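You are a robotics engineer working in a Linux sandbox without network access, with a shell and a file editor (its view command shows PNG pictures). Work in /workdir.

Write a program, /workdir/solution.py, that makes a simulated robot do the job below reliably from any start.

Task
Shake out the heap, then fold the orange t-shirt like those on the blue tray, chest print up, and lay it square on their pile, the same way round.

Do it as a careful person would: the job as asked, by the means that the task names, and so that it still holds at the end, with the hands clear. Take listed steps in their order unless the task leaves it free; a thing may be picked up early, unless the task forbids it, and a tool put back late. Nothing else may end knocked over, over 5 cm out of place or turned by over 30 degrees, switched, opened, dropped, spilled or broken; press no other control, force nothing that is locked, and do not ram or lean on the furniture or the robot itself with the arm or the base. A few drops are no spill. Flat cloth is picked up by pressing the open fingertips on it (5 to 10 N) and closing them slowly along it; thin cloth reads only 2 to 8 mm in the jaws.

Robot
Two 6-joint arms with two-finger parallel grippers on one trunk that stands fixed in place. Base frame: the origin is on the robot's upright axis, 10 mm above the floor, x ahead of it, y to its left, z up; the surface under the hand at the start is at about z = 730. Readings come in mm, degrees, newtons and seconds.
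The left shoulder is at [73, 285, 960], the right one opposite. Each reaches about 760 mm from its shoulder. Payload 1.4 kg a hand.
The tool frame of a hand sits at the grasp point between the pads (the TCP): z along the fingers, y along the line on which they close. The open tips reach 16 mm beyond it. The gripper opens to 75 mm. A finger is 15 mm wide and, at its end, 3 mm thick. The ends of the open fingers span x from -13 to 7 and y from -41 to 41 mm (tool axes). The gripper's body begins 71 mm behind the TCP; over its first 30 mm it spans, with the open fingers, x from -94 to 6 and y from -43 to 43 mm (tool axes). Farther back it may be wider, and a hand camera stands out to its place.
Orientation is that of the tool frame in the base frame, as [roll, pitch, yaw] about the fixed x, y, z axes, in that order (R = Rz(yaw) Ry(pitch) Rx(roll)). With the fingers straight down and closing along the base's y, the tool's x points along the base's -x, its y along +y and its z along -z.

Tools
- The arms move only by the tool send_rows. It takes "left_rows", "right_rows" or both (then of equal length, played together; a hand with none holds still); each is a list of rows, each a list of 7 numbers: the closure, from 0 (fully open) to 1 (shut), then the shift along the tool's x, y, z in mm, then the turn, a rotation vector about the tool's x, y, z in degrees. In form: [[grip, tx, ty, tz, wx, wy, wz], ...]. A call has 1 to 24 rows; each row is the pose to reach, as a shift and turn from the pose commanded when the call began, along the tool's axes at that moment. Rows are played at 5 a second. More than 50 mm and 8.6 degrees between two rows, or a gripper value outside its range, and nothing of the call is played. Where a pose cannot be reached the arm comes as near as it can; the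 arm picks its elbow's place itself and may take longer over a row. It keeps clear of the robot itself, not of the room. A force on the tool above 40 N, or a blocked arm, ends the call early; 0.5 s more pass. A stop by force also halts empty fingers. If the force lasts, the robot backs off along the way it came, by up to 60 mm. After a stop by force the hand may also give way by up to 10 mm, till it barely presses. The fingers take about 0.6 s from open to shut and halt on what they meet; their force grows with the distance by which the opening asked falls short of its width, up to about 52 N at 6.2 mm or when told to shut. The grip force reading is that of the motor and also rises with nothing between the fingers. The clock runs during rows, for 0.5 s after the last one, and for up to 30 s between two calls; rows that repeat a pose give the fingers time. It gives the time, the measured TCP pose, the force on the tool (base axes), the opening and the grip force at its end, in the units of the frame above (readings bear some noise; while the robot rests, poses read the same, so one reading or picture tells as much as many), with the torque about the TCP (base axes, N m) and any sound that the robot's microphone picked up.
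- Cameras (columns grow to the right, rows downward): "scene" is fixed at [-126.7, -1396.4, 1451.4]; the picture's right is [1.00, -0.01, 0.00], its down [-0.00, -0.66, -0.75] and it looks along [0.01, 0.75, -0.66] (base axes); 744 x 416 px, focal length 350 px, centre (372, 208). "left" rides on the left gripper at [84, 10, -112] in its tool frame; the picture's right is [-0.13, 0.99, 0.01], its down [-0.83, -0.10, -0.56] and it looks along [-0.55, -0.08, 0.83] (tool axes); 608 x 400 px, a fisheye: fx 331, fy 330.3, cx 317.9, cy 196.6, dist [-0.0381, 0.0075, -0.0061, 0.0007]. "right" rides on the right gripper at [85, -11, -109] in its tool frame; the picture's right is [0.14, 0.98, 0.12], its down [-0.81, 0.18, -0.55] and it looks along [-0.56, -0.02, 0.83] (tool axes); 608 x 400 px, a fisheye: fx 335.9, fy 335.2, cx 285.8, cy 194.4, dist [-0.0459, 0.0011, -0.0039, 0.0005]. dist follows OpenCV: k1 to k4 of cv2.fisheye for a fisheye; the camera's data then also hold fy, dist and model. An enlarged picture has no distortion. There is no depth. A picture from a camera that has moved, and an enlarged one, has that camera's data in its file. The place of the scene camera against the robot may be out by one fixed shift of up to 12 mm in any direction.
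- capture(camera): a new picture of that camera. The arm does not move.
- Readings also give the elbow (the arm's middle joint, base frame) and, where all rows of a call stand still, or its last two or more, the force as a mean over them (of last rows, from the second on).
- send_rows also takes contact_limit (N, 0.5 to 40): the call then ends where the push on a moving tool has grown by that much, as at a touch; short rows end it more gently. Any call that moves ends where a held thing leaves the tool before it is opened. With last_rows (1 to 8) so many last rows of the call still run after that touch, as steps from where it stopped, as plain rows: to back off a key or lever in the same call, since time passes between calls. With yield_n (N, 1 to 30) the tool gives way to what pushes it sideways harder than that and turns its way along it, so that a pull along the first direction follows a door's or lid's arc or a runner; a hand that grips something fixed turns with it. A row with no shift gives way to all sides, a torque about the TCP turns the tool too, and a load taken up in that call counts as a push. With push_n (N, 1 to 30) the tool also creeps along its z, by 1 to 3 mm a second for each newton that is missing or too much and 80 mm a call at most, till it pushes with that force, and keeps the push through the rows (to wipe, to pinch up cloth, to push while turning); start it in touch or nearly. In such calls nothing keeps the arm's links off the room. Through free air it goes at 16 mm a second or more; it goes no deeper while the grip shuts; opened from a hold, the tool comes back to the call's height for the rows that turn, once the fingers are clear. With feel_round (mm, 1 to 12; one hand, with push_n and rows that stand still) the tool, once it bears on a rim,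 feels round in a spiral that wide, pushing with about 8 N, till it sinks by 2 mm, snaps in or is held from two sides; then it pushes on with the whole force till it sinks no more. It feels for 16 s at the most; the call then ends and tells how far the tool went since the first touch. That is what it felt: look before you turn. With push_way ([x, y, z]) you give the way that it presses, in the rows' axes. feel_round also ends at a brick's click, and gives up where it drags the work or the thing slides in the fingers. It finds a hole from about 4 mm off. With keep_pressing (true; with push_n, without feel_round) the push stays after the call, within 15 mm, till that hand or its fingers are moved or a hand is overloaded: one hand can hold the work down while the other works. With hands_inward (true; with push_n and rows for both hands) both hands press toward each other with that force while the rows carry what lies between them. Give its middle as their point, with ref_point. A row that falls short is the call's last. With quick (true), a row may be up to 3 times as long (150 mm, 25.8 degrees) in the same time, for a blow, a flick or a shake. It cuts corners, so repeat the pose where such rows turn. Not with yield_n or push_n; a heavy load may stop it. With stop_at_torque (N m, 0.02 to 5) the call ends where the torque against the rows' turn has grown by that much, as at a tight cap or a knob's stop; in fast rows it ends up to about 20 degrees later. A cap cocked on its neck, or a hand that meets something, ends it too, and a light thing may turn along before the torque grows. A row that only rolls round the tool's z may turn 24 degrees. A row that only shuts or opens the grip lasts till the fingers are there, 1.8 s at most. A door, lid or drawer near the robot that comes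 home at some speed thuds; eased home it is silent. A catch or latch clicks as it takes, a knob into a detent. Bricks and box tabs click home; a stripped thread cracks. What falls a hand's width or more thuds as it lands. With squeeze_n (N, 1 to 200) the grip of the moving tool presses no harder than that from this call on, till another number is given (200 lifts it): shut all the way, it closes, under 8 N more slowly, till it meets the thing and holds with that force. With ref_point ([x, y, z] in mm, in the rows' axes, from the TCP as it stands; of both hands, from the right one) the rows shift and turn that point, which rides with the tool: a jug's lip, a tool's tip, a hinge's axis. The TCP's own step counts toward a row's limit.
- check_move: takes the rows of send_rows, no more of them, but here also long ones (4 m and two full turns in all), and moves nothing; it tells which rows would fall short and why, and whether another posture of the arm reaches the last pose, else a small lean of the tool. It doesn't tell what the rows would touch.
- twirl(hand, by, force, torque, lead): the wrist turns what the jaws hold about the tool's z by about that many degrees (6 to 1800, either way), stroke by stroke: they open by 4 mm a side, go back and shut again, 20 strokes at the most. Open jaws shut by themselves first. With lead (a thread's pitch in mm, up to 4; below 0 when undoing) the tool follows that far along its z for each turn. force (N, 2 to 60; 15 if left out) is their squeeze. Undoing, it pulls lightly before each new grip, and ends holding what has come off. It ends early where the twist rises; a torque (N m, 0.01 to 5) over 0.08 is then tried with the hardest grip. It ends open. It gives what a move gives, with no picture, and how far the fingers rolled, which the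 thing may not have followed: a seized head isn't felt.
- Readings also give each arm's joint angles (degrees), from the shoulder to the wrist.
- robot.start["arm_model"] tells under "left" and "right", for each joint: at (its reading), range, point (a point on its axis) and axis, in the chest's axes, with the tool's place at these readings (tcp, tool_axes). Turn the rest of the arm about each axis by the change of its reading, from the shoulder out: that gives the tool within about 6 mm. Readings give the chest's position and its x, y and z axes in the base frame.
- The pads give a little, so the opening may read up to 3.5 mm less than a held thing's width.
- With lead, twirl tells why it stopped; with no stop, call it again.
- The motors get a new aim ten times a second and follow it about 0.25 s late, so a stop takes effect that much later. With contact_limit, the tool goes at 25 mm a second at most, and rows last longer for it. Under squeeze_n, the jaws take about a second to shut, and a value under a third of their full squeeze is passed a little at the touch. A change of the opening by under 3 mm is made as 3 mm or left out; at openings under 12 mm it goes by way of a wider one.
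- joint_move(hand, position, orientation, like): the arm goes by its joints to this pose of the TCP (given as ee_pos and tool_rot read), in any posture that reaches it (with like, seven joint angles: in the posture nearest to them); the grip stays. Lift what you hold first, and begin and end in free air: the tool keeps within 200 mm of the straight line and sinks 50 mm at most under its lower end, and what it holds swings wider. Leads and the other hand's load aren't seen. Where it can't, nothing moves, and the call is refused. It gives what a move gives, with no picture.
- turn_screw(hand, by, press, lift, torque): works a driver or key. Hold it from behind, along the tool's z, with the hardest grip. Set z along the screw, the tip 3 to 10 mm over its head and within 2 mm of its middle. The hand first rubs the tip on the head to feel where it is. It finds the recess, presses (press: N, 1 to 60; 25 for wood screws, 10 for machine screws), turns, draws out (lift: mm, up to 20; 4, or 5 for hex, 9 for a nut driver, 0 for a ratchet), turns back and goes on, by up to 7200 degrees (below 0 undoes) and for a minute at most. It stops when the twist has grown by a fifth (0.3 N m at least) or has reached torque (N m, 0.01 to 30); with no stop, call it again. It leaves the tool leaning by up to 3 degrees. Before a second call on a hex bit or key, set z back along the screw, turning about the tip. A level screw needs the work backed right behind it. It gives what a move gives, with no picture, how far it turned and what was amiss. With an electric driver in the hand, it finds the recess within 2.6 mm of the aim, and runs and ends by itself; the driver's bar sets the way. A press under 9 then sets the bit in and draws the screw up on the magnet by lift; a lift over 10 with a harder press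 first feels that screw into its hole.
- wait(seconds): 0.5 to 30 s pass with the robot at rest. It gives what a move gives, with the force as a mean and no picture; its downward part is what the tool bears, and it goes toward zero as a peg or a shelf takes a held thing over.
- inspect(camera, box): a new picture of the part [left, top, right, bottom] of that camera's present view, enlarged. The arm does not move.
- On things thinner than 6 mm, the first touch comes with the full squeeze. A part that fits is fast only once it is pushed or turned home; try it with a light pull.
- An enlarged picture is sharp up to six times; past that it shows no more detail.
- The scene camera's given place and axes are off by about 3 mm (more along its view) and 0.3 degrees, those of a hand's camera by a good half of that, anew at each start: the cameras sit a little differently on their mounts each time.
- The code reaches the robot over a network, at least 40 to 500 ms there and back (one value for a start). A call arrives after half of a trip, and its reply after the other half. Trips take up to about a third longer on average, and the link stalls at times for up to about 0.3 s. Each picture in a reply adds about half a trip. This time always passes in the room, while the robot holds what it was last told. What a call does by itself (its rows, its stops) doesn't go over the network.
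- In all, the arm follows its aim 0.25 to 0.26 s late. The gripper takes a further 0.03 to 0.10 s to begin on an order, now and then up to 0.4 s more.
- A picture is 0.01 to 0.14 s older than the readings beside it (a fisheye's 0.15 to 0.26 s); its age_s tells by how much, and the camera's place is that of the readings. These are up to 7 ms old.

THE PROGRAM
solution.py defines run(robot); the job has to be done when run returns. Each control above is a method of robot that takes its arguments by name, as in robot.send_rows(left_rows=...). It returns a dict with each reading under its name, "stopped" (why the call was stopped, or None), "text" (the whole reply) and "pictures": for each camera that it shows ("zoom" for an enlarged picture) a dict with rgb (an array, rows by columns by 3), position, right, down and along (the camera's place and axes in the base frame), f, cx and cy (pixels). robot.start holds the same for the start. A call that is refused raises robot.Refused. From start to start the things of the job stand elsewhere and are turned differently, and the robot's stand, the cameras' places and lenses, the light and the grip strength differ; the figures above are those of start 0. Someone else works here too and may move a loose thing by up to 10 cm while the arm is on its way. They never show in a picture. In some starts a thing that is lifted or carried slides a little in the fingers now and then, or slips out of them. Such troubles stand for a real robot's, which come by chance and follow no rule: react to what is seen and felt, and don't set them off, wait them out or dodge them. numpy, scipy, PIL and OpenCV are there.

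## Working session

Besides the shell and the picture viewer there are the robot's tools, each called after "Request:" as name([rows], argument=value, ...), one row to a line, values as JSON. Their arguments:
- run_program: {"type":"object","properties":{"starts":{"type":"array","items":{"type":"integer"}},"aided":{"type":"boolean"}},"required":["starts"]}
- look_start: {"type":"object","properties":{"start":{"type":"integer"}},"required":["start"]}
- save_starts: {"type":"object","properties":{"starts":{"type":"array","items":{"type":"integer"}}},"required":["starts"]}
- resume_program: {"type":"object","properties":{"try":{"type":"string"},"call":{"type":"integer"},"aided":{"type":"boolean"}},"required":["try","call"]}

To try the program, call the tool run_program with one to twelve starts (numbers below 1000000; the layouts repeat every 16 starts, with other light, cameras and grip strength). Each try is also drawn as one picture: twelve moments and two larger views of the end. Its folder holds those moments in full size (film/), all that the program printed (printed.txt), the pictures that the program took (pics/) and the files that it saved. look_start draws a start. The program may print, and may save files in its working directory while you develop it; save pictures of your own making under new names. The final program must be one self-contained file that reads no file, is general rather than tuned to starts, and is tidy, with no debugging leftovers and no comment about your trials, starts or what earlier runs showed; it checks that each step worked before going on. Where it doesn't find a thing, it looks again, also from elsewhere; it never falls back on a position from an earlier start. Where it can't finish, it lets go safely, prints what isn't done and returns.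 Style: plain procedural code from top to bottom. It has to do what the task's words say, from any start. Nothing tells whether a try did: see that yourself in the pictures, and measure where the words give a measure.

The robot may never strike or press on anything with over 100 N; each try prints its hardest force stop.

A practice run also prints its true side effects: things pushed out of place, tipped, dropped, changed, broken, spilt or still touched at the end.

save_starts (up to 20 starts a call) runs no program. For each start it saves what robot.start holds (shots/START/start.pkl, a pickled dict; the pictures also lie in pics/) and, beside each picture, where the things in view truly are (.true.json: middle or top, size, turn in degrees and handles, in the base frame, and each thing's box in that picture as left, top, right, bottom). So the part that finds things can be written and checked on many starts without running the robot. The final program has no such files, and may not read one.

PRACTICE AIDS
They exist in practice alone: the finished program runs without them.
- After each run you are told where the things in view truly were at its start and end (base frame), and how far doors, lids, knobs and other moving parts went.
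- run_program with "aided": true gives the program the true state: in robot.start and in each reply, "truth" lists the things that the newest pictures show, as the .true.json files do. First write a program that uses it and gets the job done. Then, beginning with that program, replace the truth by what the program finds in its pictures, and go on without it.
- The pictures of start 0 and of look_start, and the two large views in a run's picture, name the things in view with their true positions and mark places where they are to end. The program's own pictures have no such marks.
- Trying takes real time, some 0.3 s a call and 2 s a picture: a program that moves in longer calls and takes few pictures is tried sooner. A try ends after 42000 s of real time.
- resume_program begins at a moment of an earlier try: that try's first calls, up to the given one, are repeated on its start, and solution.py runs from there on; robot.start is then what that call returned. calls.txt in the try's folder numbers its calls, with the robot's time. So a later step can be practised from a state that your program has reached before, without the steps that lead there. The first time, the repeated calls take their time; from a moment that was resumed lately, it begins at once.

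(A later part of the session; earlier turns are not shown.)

View /workdir/v/c.png

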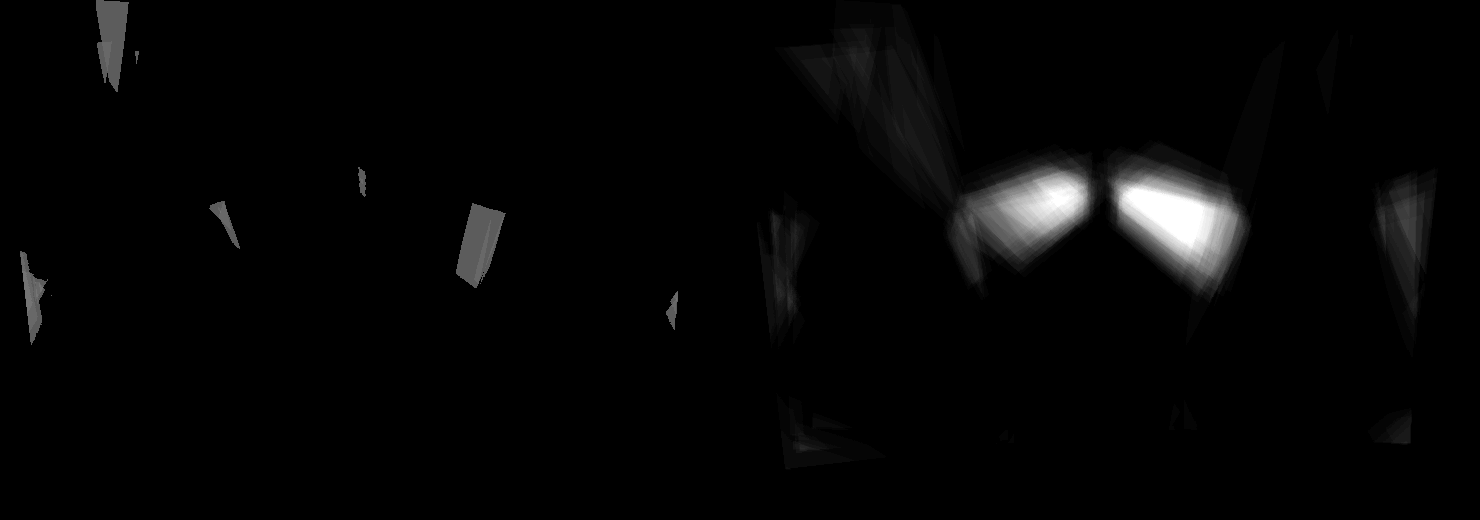

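View /workdir/v/m.jpg

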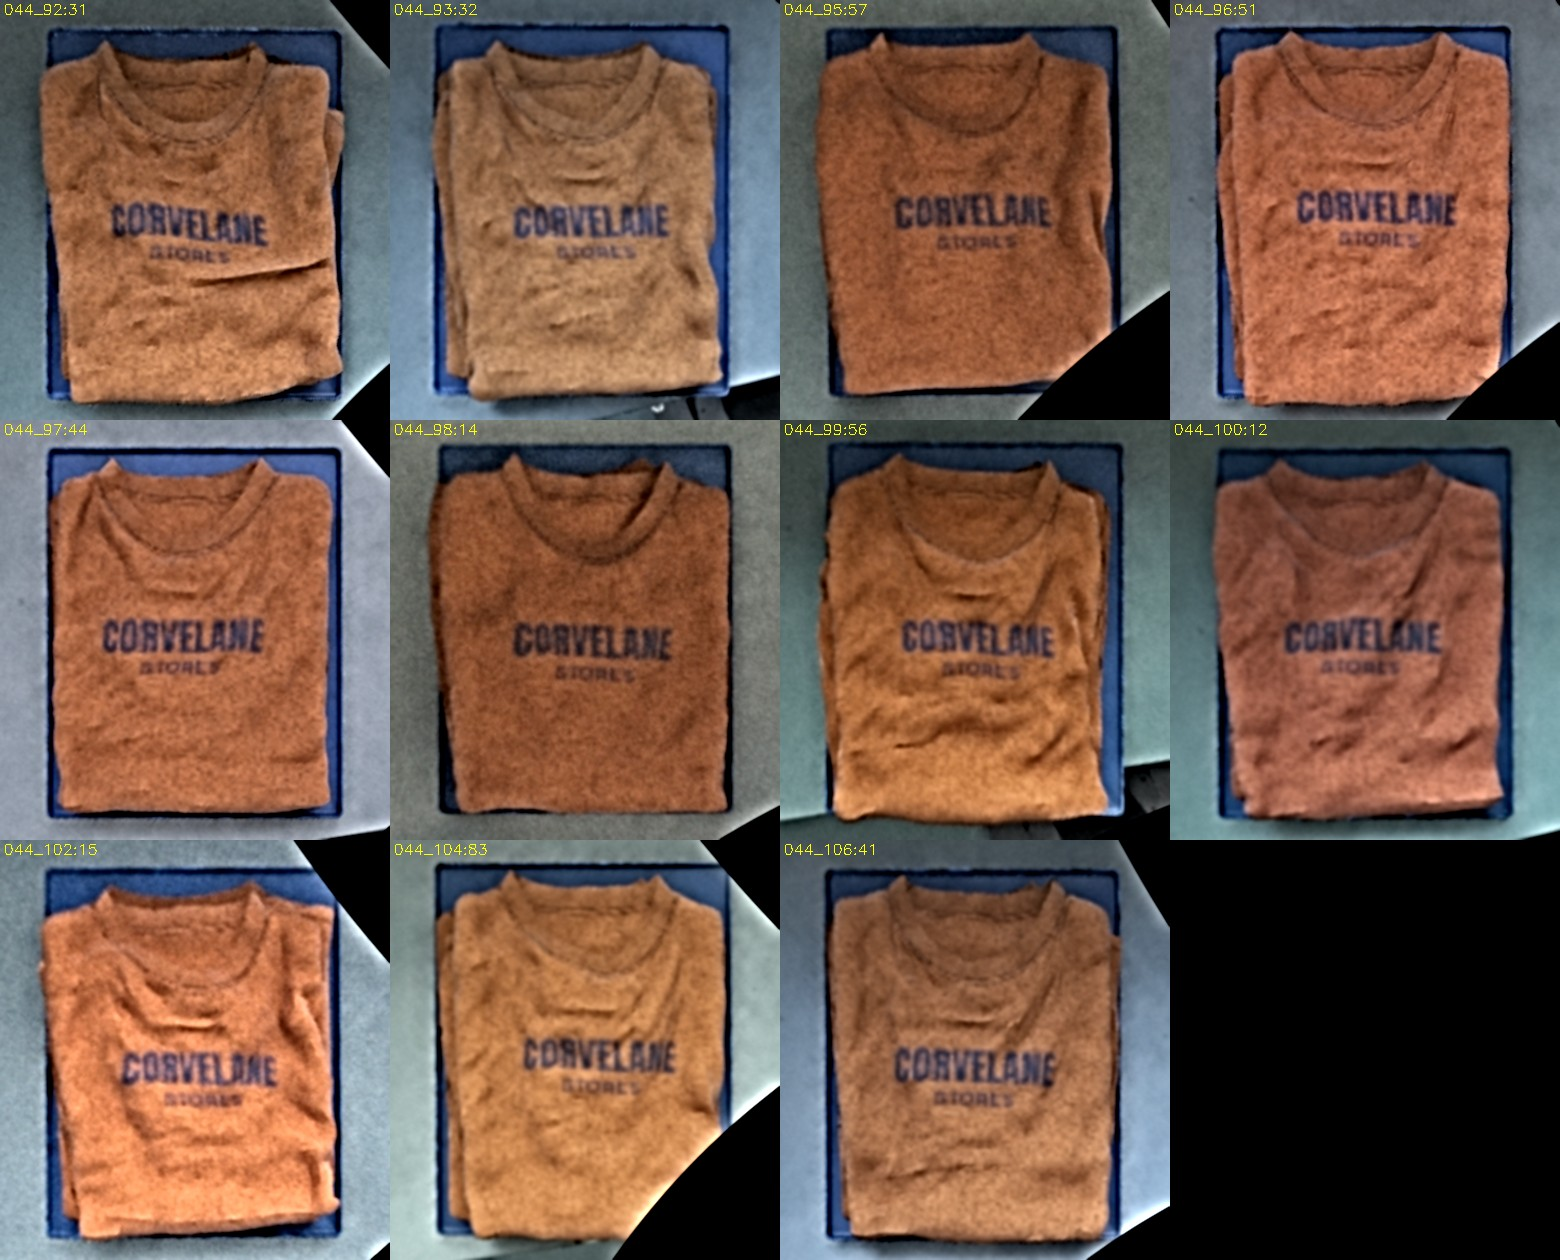

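```bash
cd /workdir && cmp solution.py old/tidy_a.py && echo same && wc -l src/*.py && cat src/c_hand.py
```

```text
same
  292 src/a_arm.py
  239 src/b_see.py
  174 src/c_hand.py
  277 src/d_find.py
  119 src/dev.py
   69 src/dev2.py
    3 src/dev3.py
  133 src/e_unfold.py
  178 src/f_fold.py
  131 src/g_main.py
 1615 total


# ---------------------------------------------------------------- looking at the table

OVERVIEW = np.array([[15, 25, 42, 86, -30, -95], [0, 25, 42, 86, 42, 95], [-15, 25, 42, 86, 10, 95], [-15, -5, 70, 86, 0, 95]], float)
PARKED = np.array([-15.0, -15, 70, 86, 0, 60])
OVER_THE_TRAY = np.array([20.0, 15, 42, 84, -18, -112])


def from_above(rig, views, height):
    """The views joined at this height over the table, and where they all show orange cloth."""
    points = at_height(MAP_POINTS, rig["table_z"] + height)
    rgb, best = np.zeros(MAP_SHAPE + (3,), np.uint8), np.zeros(MAP_SHAPE)
    bare = np.zeros(MAP_SHAPE, bool)
    for view in views:
        cam = true_camera(view, rig["errors"][view["hand"]])
        pixels = project(cam, points)
        free = sample(view["free"], pixels, cv2.INTER_NEAREST) > 0
        picture = sample(cam["rgb"], pixels)
        worth = free * (cam["position"][2] - points[..., 2]) / length(points - cam["position"])
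        rgb[worth > best] = picture[worth > best]
        best = np.maximum(best, worth)
        bare |= free & ~grow((orangeness(cv2.blur(picture, (2, 2))) > 0.2) | ~free, 8)
    return rgb, ndimage.binary_fill_holes(orangeness(rgb) > 0.2) & ndimage.binary_fill_holes(~bare & (best > 0))


def look(rig):
    """Raises both hands, takes their pictures of the table (from other places after a miss), and finds the tray in them."""
    right = OVERVIEW + rig["misses"] % 3 * np.array([-4, -5, 6, 0, 0, 0])
    left, views = right * MIRROR, []
    left[2] = OVER_THE_TRAY + [heading(rig["tray"][:2] - FOOT["left"][:2]), 0, 0, 0, 0, 0]
    for postures in zip(left, right):
        travel(rig, {hand: np.r_[q, 1] for hand, q in zip(HANDS, postures)}, rest=1)
        views += [take_view(rig, hand) for hand in HANDS]
    if any(holds(rig, hand) for hand in HANDS):
        raise Trouble("cloth is caught in a hand")
    locate_tray(rig, views)
    return views


# ---------------------------------------------------------------- handling cloth

def route(*legs):
    """Rows along a start and further corner points, each of these with its longest step in mm."""
    rows = [np.asarray(legs[0], float)]
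    for goal, step in legs[1:]:
        rows += list(np.linspace(rows[-1], goal, int(length(goal - rows[-1]).max() / step) + 2)[1:])
    return np.array(rows)


def up(heights):
    return np.asarray(heights, float)[..., None, None] * [0, 0, 1.0]


def on_table(rig, depth, along, height=0.0):
    """Points so far from the table's near edge, along it to the left, and above the cloth on it."""
    points = np.stack(np.broadcast_arrays(rig["room"][0] + np.asarray(depth), along, rig["table_z"] + 3 + np.asarray(height)), -1)
    return points @ turn(2, rig["table_yaw"]).T


def table_coordinates(rig, points):
    return points[..., :2] @ turn(2, rig["table_yaw"])[:2, :2] - [rig["room"][0], 0]


def way_up(rig, hands, spots):
    """Four rows that lead up from spots near the table, the last ones toward the middle of the arm's reach."""
    if spots[:, 2].min() > rig["table_z"] + 170:
        return np.array([spots] * 4)
    outward = spots[:, :2] - [FOOT[hand][:2] for hand in hands]
    inward = at_height(unit(outward) * np.clip((450 - length(outward)) / 200, -1, 1)[:, None], 0)
    return spots + up([20, 55, 110, 170]) + np.array([0, 0, 10, 30])[:, None, None] * inward


def plan_carry(rig, hands, path, ridges, leans=0.0, held=None, grip_firmness=0.3, sweeps=(0.0, 0.0), stiffness=0.0, either_way=True):
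    """Attitudes along a path [row, hand, xyz] from the pinch to the release, with the ways there and away.
    The ridges of cloth should run toward the given headings, and the fingers lean by leans (degrees toward x and y).
    The hands come down beside their spots by sweeps."""
    ends = np.pad(np.arange(len(path)), 4, mode="edge")
    ridges, leans = np.broadcast_to(ridges, path.shape[:2])[ends], np.broadcast_to(leans, path.shape[:2] + (2,))[ends]
    path = np.vstack([way_up(rig, hands, path[0] + at_height(sweeps, 0))[::-1], path, way_up(rig, hands, path[-1])])
    weights = np.ones(path.shape) * [0.06, 0.04, 0.03 + 0.3 * stiffness]
    weights[3:5] = [grip_firmness, 0.08, 3.0] if held is None else 1.0
    outward = heading(path[4] - [FOOT[hand] for hand in hands]) if held is None else held[:, 0]
    offsets = wrap(ridges[0] - outward, 180 if either_way else 360)
    choices = [[a] if held is not None or abs(a) < 50 or not either_way else [a, a - 180 * np.sign(a)] for a in offsets]
    plans = []
    for choice in itertools.product(*choices):
        yaws = ridges - ridges[0] + outward + choice
        wish = np.stack([yaws, (leans * direction(yaws)).sum(-1), (leans * direction(yaws + 90)).sum(-1)], -1)
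        if held is not None:
            wish[:5] = held
        plans.append(plan_attitudes(rig, hands, path, wish, weights, stiffness))
    angles = min(plans, key=lambda plan: plan[1])[0]
    room = margins(rig, hands, path, angles).min(-1)
    if room.min() < -28 or (held is None and room[4] < -8):
        raise Trouble("the hands cannot go the way that is needed")
    return {"hands": hands, "path": path, "angles": angles}


def follow(rig, plan, rows, closures=1.0, shifts=0.0, forces=0.0):
    """Plays these rows of a plan."""
    path, axes = plan["path"][rows] + shifts, attitude(*np.moveaxis(plan["angles"][rows], -1, 0))
    closures, forces = np.broadcast_to(closures, len(path)), np.broadcast_to(forces, path.shape)
    play(rig, {hand: [np.r_[motor_joints(rig, hand, path[k, i], axes[k, i], forces[k, i]), closures[k]] for k in range(len(path))]
               for i, hand in enumerate(plan["hands"])})


def travel(rig, goals, rest=0):
    """Takes both arms to their goals through free air, by way of the parked postures where they would meet."""
    parked = {"left": np.r_[PARKED * MIRROR, 1], "right": np.r_[PARKED, 1]}
    goals = {**parked, **goals}
    ways = [[goals], [{**goals, "left": parked["left"]}, goals], [{**goals, "right": parked["right"]}, goals],
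            [{**rig["aim"], "left": parked["left"]}, parked, goals], [{**rig["aim"], "right": parked["right"]}, parked, goals]]
    gaps = [min(arm_gap(*(np.linspace(a[hand], b[hand], 22)[1:-1] for hand in HANDS)) for a, b in zip([rig["aim"]] + way, way)) for way in ways]
    for stop in ways[np.argmax(np.minimum(gaps, 20))]:
        go(rig, stop, rest)


def approach(rig, plan, closure):
    travel(rig, {hand: np.r_[motor_joints(rig, hand, plan["path"][0, i], attitude(*plan["angles"][0, i])), closure]
                 for i, hand in enumerate(plan["hands"])})


def holds(rig, hand):
    return rig["aim"][hand][6] == 1 and rig["reply"][hand + "_grip_width"] > 0.8 and rig["reply"][hand + "_grasp_force"] > 5


def pinch(rig, plan, opening=50.0, force=7.0):
    """Presses the open fingertips on the cloth and closes them along it.
    Where a hand comes down beside its spot, one finger pins the cloth and the other sweeps all its layers up against it."""
    closure = 1 - opening / 75
    approach(rig, plan, closure)
    pushes = force * np.r_[np.zeros(5), 0.3, 0.65, 1, np.linspace(1.2, 0.85, 4), 0.85]
    closures = np.r_[np.full(7, closure), np.linspace(closure, 0.8, 5), 1]
    shares = np.r_[np.ones(4), np.linspace(1, 0, 5), 0][:, None, None]
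    closing = {key: np.vstack([plan[key][1:4], plan[key][4] + shares * (plan[key][3] - plan[key][4]) * used])
               for key, used in (("path", [1, 1, 0]), ("angles", 1))}
    closing["path"][3] += up(7)
    follow(rig, {**plan, **closing}, slice(None), closures, forces=up(-pushes))
    if not all(holds(rig, hand) for hand in plan["hands"]):
        raise Trouble("the fingers caught nothing")


def set_down(rig, plan, first=5, opening=36.0, strokes=0):
    """Follows the rest of a plan, lets go so many strokes before its end and lifts the hands clear."""
    last = len(plan["path"]) - 5 - strokes
    rows = [*range(first, last + 1), last]
    follow(rig, plan, rows + [last, *range(last, len(plan["path"]))], [1] * len(rows) + [1 - opening / 75] * (6 + strokes))


def unload(rig, hand):
    """Lowers a hand onto the free part of the table and opens it wide."""
    along = -40 if hand == "left" else -300
    path = route(on_table(rig, 150, [along], 640), (on_table(rig, 280, [0.3 * along - 110], 110), 70))
    plan = plan_carry(rig, [hand], path, heading(path - FOOT[hand]), grip_firmness=0.06)
    approach(rig, plan, 1)
    set_down(rig, plan, 4, 75)


def let_go_safely(rig):
    """Opens the hands; cloth that is in the air is first lowered onto the free part of the table."""
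    for tries_left in (2, 1, 0):
        try:
            heights = {hand: fingertips(rig, hand)[2] - rig["table_z"] for hand in HANDS}
            bearer = [hand for hand in HANDS if holds(rig, hand) and heights[hand] > 40 and tries_left][-1:]
            go(rig, {hand: np.r_[rig["aim"][hand][:6], 1 if hand in bearer else 0.55] for hand in HANDS}, rest=1)
            apart = 20 * (arm_gap(rig["aim"]["left"], rig["aim"]["right"]) < 80)
            go(rig, {hand: rig["aim"][hand] + [side * apart, -20 * (heights[hand] < 250), 0, 0, 0, 0, 0] for hand, side in zip(HANDS, (1, -1))})
            if bearer:
                unload(rig, *bearer)
            hold_still(rig)
            return
        except Trouble as trouble:
            print("While letting go:", trouble)
```

```bash
cd /workdir && cat src/b_see.py && cat t36.py && cat t42.py
```

```text
# ---------------------------------------------------------------- cameras

# Postures of the right arm for looking; the left arm takes their mirror images.
SURVEY = np.array([[0, -10, 88, 85, 0, 0], [0, 0, 65, 86, -20, -100], [15, 15, 50, 86, 10, -100], [-10, 25, 50, 80, 0, -90],
                   [15, 35, 55, 80, 0, -45], [10, 40, 50, 50, 10, -20], [-20, 15, 90, 60, 0, 30], [-20, 15, 50, 86, 0, 90],
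                   [5, 15, 50, 86, 0, 100], [0, 0, 65, 86, 20, 100]], float)
# The view from above: x at its top, y at its left, mm a pixel, rows and columns.
MAP_X, MAP_Y, MAP_MM, MAP_SHAPE = 1100.0, 720.0, 2.0, (520, 740)
# Expected size of an arm's errors: joint offsets, sag, play, shift and lean of its foot, turn and shift of its camera.
ARM_GUESS = np.r_[np.zeros(6), 0, 0.06, 0.03, 0.35, 0, 0, 0.2, 0, 0, 0, 0, -0.4, np.zeros(6)]
ARM_SPREAD = np.r_[0.5, 0.6, 0.6, 3, 2, 2.5, 0.01, 0.05, 0.05, 0.5, 0.7, 0.01, 0.3, 14, 8, 5, 0.3, 0.4, 0.2, 0.2, 0.2, 2, 2, 2]


def project(cam, points):
    """Pixels of points in the base frame."""
    d = np.asarray(points, float) - cam["position"]
    x, y, z = d @ cam["right"], d @ cam["down"], d @ cam["along"]
    if cam.get("model") == "fisheye":
        r = np.hypot(x, y) + 1e-9
        t = np.minimum(np.arctan2(r, z), 1.5)
        scale = t * np.polyval([*cam["dist"][::-1], 1], t * t) / r
    else:
        scale = 1 / np.maximum(z, 1e-3)
    return np.stack([cam["cx"] + cam["f"] * x * scale, cam["cy"] + cam.get("fy", cam["f"]) * y * scale], -1)


def sample(image, pixels, how=cv2.INTER_LINEAR):
    return cv2.remap(image, np.clip(pixels, -9, 9999).astype(np.float32), None, how)


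def orangeness(rgb):
    level = rgb.astype(np.float32) + 4
    rest = level[..., 1:].mean(-1)
    return (level[..., 0] - rest) / (level[..., 0] + rest)


def take_view(rig, hand, box=None):
    """A picture of a hand's camera, with the arm's posture and the pixels that its shut fingers leave free."""
    if box is None:
        cam = rig["robot"].capture(camera=hand)["pictures"][hand]
    else:
        cam = rig["robot"].inspect(camera=hand, box=[int(v) for v in box])["pictures"]["zoom"]
    p, R = read_pose(rig["reply"], hand)
    free = np.ones(cam["rgb"].shape[:2], np.uint8)
    for part in ([[8, -5, 22], [8, 5, 22], [8, 38, -71], [8, -38, -71]], [[10, -62, -62], [10, 62, -62], [10, 62, -150], [10, -62, -150]]):
        corners = p + np.array(part, float) @ R.T
        rim = np.vstack([np.linspace(a, b, 12) for a, b in zip(corners, np.roll(corners, -1, 0))])
        cv2.fillPoly(free, [np.clip(project(cam, rim), -9999, 9999).astype(np.int32)], 0)
    if box is None:
        v, u = np.indices(free.shape)
        free[np.hypot(u - cam["cx"], v - cam["cy"]) > 0.98 * cam["f"]] = 0
    free[[0, 1, -2, -1]] = free[:, [0, 1, -2, -1]] = 0
    q = read_joints(rig, hand)
    return {"hand": hand, "cam": cam, "q": q, "read": (p, R), "torque": gravity_torque(*forward(hand, q)[1:]), "free": free}


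def true_camera(view, errors):
    """The camera's data corrected for the arm's errors."""
    hand, cam, (p0, R0) = view["hand"], dict(view["cam"]), view["read"]
    p, R = forward(hand, view["q"] + joint_error(errors, view["torque"]))[:2]
    T = foot_turn(errors)
    cam["turn"] = T @ R @ turn(0, errors[18]) @ turn(1, errors[19]) @ turn(2, errors[20]) @ R0.T
    cam["position"] = FOOT[hand] + errors[13:16] + T @ (p - FOOT[hand] + R @ ((cam["position"] - p0) @ R0 + errors[21:24]))
    for axis in ("right", "down", "along"):
        cam[axis] = cam["turn"] @ cam[axis]
    return cam


def to_map(xy):
    xy = np.asarray(xy, float)
    return np.stack([MAP_Y - xy[..., 1], MAP_X - xy[..., 0]], -1) / MAP_MM


def from_map(pixels):
    pixels = np.asarray(pixels, float) * MAP_MM
    return np.stack([MAP_X - pixels[..., 1], MAP_Y - pixels[..., 0]], -1)


def at_height(xy, z):
    xy = np.asarray(xy, float)[..., :2]
    return np.concatenate([xy, np.broadcast_to(z, xy.shape[:-1])[..., None]], -1)


MAP_POINTS = from_map(np.stack(np.indices(MAP_SHAPE)[::-1], -1))


def map_polygon(corners):
    return cv2.fillPoly(np.zeros(MAP_SHAPE, np.uint8), [np.round(to_map(corners)).astype(np.int32)], 1) > 0


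def grow(mask, mm):
    """Widens a mask of the view from above by so many mm, or narrows it."""
    if mm < 0:
        return ~grow(~mask, -mm)
    return cv2.distanceTransform((~mask).astype(np.uint8), cv2.DIST_L2, 5) <= mm / MAP_MM


def largest_blob(mask):
    labels, count = ndimage.label(mask)
    return labels == 1 + np.argmax(np.bincount(labels.ravel(), minlength=2)[1:]) if count else mask


# ---------------------------------------------------------------- calibration on the table's and the tray's edges

def room_corners(room):
    near, far, right, left, yaw, z, _, tray_x, tray_y, tray_yaw, tray_width, tray_length, rim = room
    table = np.array([[near, right, z], [near, left, z], [far, left, z], [far, right, z]]) @ turn(2, yaw).T
    tray = np.array([[-1, -1, 0], [-1, 1, 0], [1, 1, 0], [1, -1, 0]]) * [tray_length / 2, tray_width / 2, 0]
    return table, tray @ turn(2, tray_yaw).T + [tray_x, tray_y, z + rim]


def room_lines(room):
    """The table's three free edges, the foot and top of its upstand, and the tray's four rims."""
    table, tray = room_corners(room)
    ends = np.vstack([table, table + [0, 0, room[6]], tray])
    return ends[[[0, 1], [1, 2], [3, 0], [2, 3], [6, 7], [8, 9], [9, 10], [10, 11], [11, 8]]]


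def find_line(view, cam, kind, ends, window):
    """Two viewing rays on the straight edge that lies within so many pixels of where it is expected."""
    first, last = unit(ends - cam["position"])
    normal = unit(np.cross(last, first))
    span = np.arccos(first @ last)
    angles = np.arange(0.06 * span, 0.94 * span, 1 / cam["f"])
    along = np.outer(np.cos(angles), first) + np.outer(np.sin(angles), np.cross(first, normal))
    if len(along) < 45:
        return None
    seen = np.flatnonzero(sample(view["free"], project(cam, cam["position"] + along)[None], cv2.INTER_NEAREST))
    if len(seen) < 45:
        return None
    along = along[seen[0]:seen[-1] + 1]
    bins = min(24, len(along) // 8)
    along = along[:len(along) // bins * bins]
    across = np.arange(-window - 2, window + 3)
    pixels = project(cam, cam["position"] + along + across[:, None, None] / cam["f"] * normal)
    usable = sample(view["free" if kind > 4 else "bare"], pixels, cv2.INTER_NEAREST)
    slope = (np.gradient(sample(view["log"], pixels), axis=0) * usable[..., None]).reshape(len(across), bins, -1, 3).mean(2)
    if kind < 3:
        edge = np.sqrt(slope.mean(-1) ** 2 + 4 * slope.var(-1)) / 0.02
    elif kind < 5:
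        edge = slope.mean(-1) / (0.1 if kind == 4 else -0.1)
    else:
        outside = np.roll(sample(view["bare"], pixels, cv2.INTER_NEAREST), -3, 0).reshape(len(across), bins, -1).mean(2)
        edge = slope @ [10, 14, -20] * outside
    edge = np.maximum(edge, 0) / (1 + np.abs(edge))
    shifts = np.arange(-window, window + 0.01, max(0.25, window / 30))
    shares = (np.arange(bins) + 0.5) / bins
    score = sum(np.interp(shifts[:, None] * (1 - s) + shifts * s, across, edge[:, j]) for j, s in enumerate(shares))
    score *= len(along) / len(seen) / bins
    i, j = np.unravel_index(np.argmax(score * (1 - 0.15 * (shifts[:, None] ** 2 + shifts ** 2) / max(window, 12) ** 2)), score.shape)
    if score[i, j] < 0.2:
        return None
    return unit(along[[0, -1]] + np.outer(shifts[[i, j]] / cam["f"], normal)) @ cam["turn"]


def line_misses(values, found):
    """How far, in pixels, the edges found lie from those of the model, and how far the model moves the hands."""
    lines, misses = room_lines(values[:13]), []
    errors = dict(zip(HANDS, values[13:].reshape(2, -1)))
    for view, kinds, rays in found:
        cam = true_camera(view, errors[view["hand"]])
        normals = unit(np.cross(lines[kinds, 0] - cam["position"], lines[kinds, 1] - cam["position"]))
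        misses.append(cam["f"] * (rays @ cam["turn"].T * normals).sum(1))
    upright = np.array([0.0, 0, 100, 80, 0, 0])
    for hand in HANDS:
        p, R = forward(hand, upright)[:2]
        misses.append((true_pose({"errors": errors}, hand, upright)[0] - p - R @ TIP) / 7)
    return np.concatenate(misses)


def find_tray(views, z):
    """Middle, yaw, width and length of the blue rim round something orange, or None."""
    guesses = []
    for view in views:
        pixels = project(view["cam"], at_height(MAP_POINTS, z + 10))
        rgb, free = sample(view["cam"]["rgb"], pixels), sample(view["free"], pixels, cv2.INTER_NEAREST) > 0
        level = np.log(cv2.blur(rgb, (3, 3)) + 6.0)
        blueness, cloth = level @ [-0.6, -0.4, 1.0], orangeness(rgb) > 0.2
        near_cloth = grow(cloth, 70) & ~cloth & free
        if near_cloth.sum() < 500:
            continue
        blue = (blueness > np.percentile(blueness[near_cloth], 30) + 0.3) & grow(cloth, 45) & free & ~cloth
        labels, _ = ndimage.label(grow(grow(grow(blue | cloth, 6), -24), 18))
        votes = np.bincount(labels[blue], minlength=2)[1:]
        blob = labels == 1 + np.argmax(votes)
        if votes.max() < 300:
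            continue
        middle, sides, angle = cv2.minAreaRect(MAP_POINTS[blob].astype(np.float32))
        yaw = wrap(angle + (0 if sides[0] > sides[1] else 90), 180)
        hidden = (grow(blob, 12) & ~blob & ~free).sum() / max((grow(blob, 12) & ~blob).sum(), 1)
        if hidden < 0.3 and 1.1 < max(sides) / min(sides) < 1.5 and length(view["cam"]["position"][:2] - middle) < 450:
            guesses.append([*middle, yaw, min(sides), max(sides)])
    return np.median(guesses, 0) if guesses else None


def calibrate(rig, views):
    """Fits the table, the tray and both arms' errors to the edges in the views; tells whether they fit."""
    tray = find_tray(views, 735.0)
    if tray is None:
        return False
    for view in views:
        view["log"] = np.log(cv2.GaussianBlur(view["cam"]["rgb"].astype(np.float32), (0, 0), 0.7) + 25)
        view["bare"] = view["free"] * cv2.erode((orangeness(view["cam"]["rgb"]) < 0.15).astype(np.uint8), np.ones((5, 5)))
    guess = np.r_[240, 1045, -600, 600, 0, 735, 70, tray, 10, ARM_GUESS, ARM_GUESS]
    spread = np.r_[30, 30, 30, 30, 5, 15, 10, 30, 30, 5, 20, 20, 2, ARM_SPREAD, ARM_SPREAD]
    values = guess.copy()
    for window in (45, 40, 30, 16, 8, 5, 3):
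        found = []
        for view in views:
            cam = true_camera(view, values[13:].reshape(2, -1)[HANDS.index(view["hand"])])
            lines = [(kind, find_line(view, cam, kind, ends, window)) for kind, ends in enumerate(room_lines(values[:13]))]
            lines = [line for line in lines if line[1] is not None]
            if lines:
                found.append((view, np.repeat([kind for kind, _ in lines], 2), np.vstack([rays for _, rays in lines])))
        misses = line_misses(values, found)
        J = np.stack([(line_misses(values + 0.01 * nudge, found) - misses) / 0.01 for nudge in np.diag(spread)], 1)
        step = np.zeros(len(values))
        for _ in range(15):
            weights = np.r_[1 / (max(window / 8, 0.6) ** 2 + (misses + J @ step)[:-6] ** 2), np.ones(6)]
            step = np.linalg.solve(J.T * weights @ J + np.eye(len(values)), -J.T @ (weights * misses) - (values - guess) / spread)
        values += step * spread
    misses = np.abs(line_misses(values, found))
    rig["errors"] = dict(zip(HANDS, values[13:].reshape(2, -1)))
    rig.update(room=values[:13], table=room_corners(values[:13])[0][:, :2], tray=np.r_[values[7:10], 1], table_z=values[5], table_yaw=values[4])
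    return (misses < 1).sum() > 6 * len(views)


def survey(rig):
    """Looks at the table from many postures and calibrates on it."""
    for nudge in (0, 8, -8):
        views = []
        for q in SURVEY + [-abs(nudge), 0, 0, 0, nudge, 0]:
            go(rig, {"left": np.r_[q * MIRROR, 1], "right": np.r_[q, 1]}, rest=1)
            views += [take_view(rig, hand) for hand in HANDS]
        if calibrate(rig, views):
            return views
    raise Trouble("the table and the blue tray were not found")
import sys,re,time
from hires import *
import importlib.util
sp=importlib.util.spec_from_file_location('sol','/workdir/v/tidy.py');M=importlib.util.module_from_spec(sp);sp.loader.exec_module(M)
M.set_down=lambda*a,**k:0;M.pinch=lambda*a,**k:0;M.approach=lambda*a:0;M.follow=lambda*a,**k:0

for n in sys.argv[2:]:
    d=f'runs/{sys.argv[1]}_start{n}';rig=load(d+'/k00_rig.pkl');rig['bare']=None;rig['bare_heights']=[];o='';t=time.time()
    for j,s in enumerate(open(d+'/log.txt').read().split('STATE ')[1:]):
        st=s.split()[0];i=re.search(r'LOOK (\d+)',s)
        if not i or (j>3 and st in('bunch','spread')):continue
        k=load(f'{d}/k{int(i[1]):02d}_look.pkl');rig['tray']=k['tray'];M.look=lambda rig:k['views']
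        try:r=M.next_step(rig,st,110-j)
        except M.Trouble as e:r='!'+str(e)
        o+=f'{st[:2]}{i[1]}>{r[:22] if r[0]=="!" else r[:2]} '
    print(n,round(time.time()-t),o,flush=True)
from t10 import *
import glob,os,pickle
acc=np.zeros(M.MAP_SHAPE);one=acc.copy();o=[];G=[]
for d in sorted(glob.glob('runs/03[345]_start*')+glob.glob('runs/04[34]_start*')):
    if not os.path.exists(d+'/k01_look.pkl'):continue
    rig=load(d+'/k00_rig.pkl');k=load(d+'/k01_look.pkl');P=M.at_height(M.MAP_POINTS,rig['table_z']+7)
    c=sum(M.sample(v['free'],M.project(M.true_camera(v,rig['errors'][v['hand']]),P),0)>0 for v in k['views']);T=M.map_polygon(rig['table'])
    acc+=(c==0)&T;one+=(c<=1)&T;W=T&(M.MAP_POINTS[...,0]<850)&(M.MAP_POINTS[...,1]<200);o.append(f"{d[-2:]}:{((c==0)&W).sum()}")
    for v in k['views']:v['cam'].pop('rgb')
    G.append((d,rig,k['views']))
pickle.dump(G,open('v/cov.pkl','wb'));print(*o)
cv2.imwrite('v/c.png',np.hstack([np.clip((acc>0)*80+acc*12,0,255),np.clip(one*5,0,255)]).astype(np.uint8))
```

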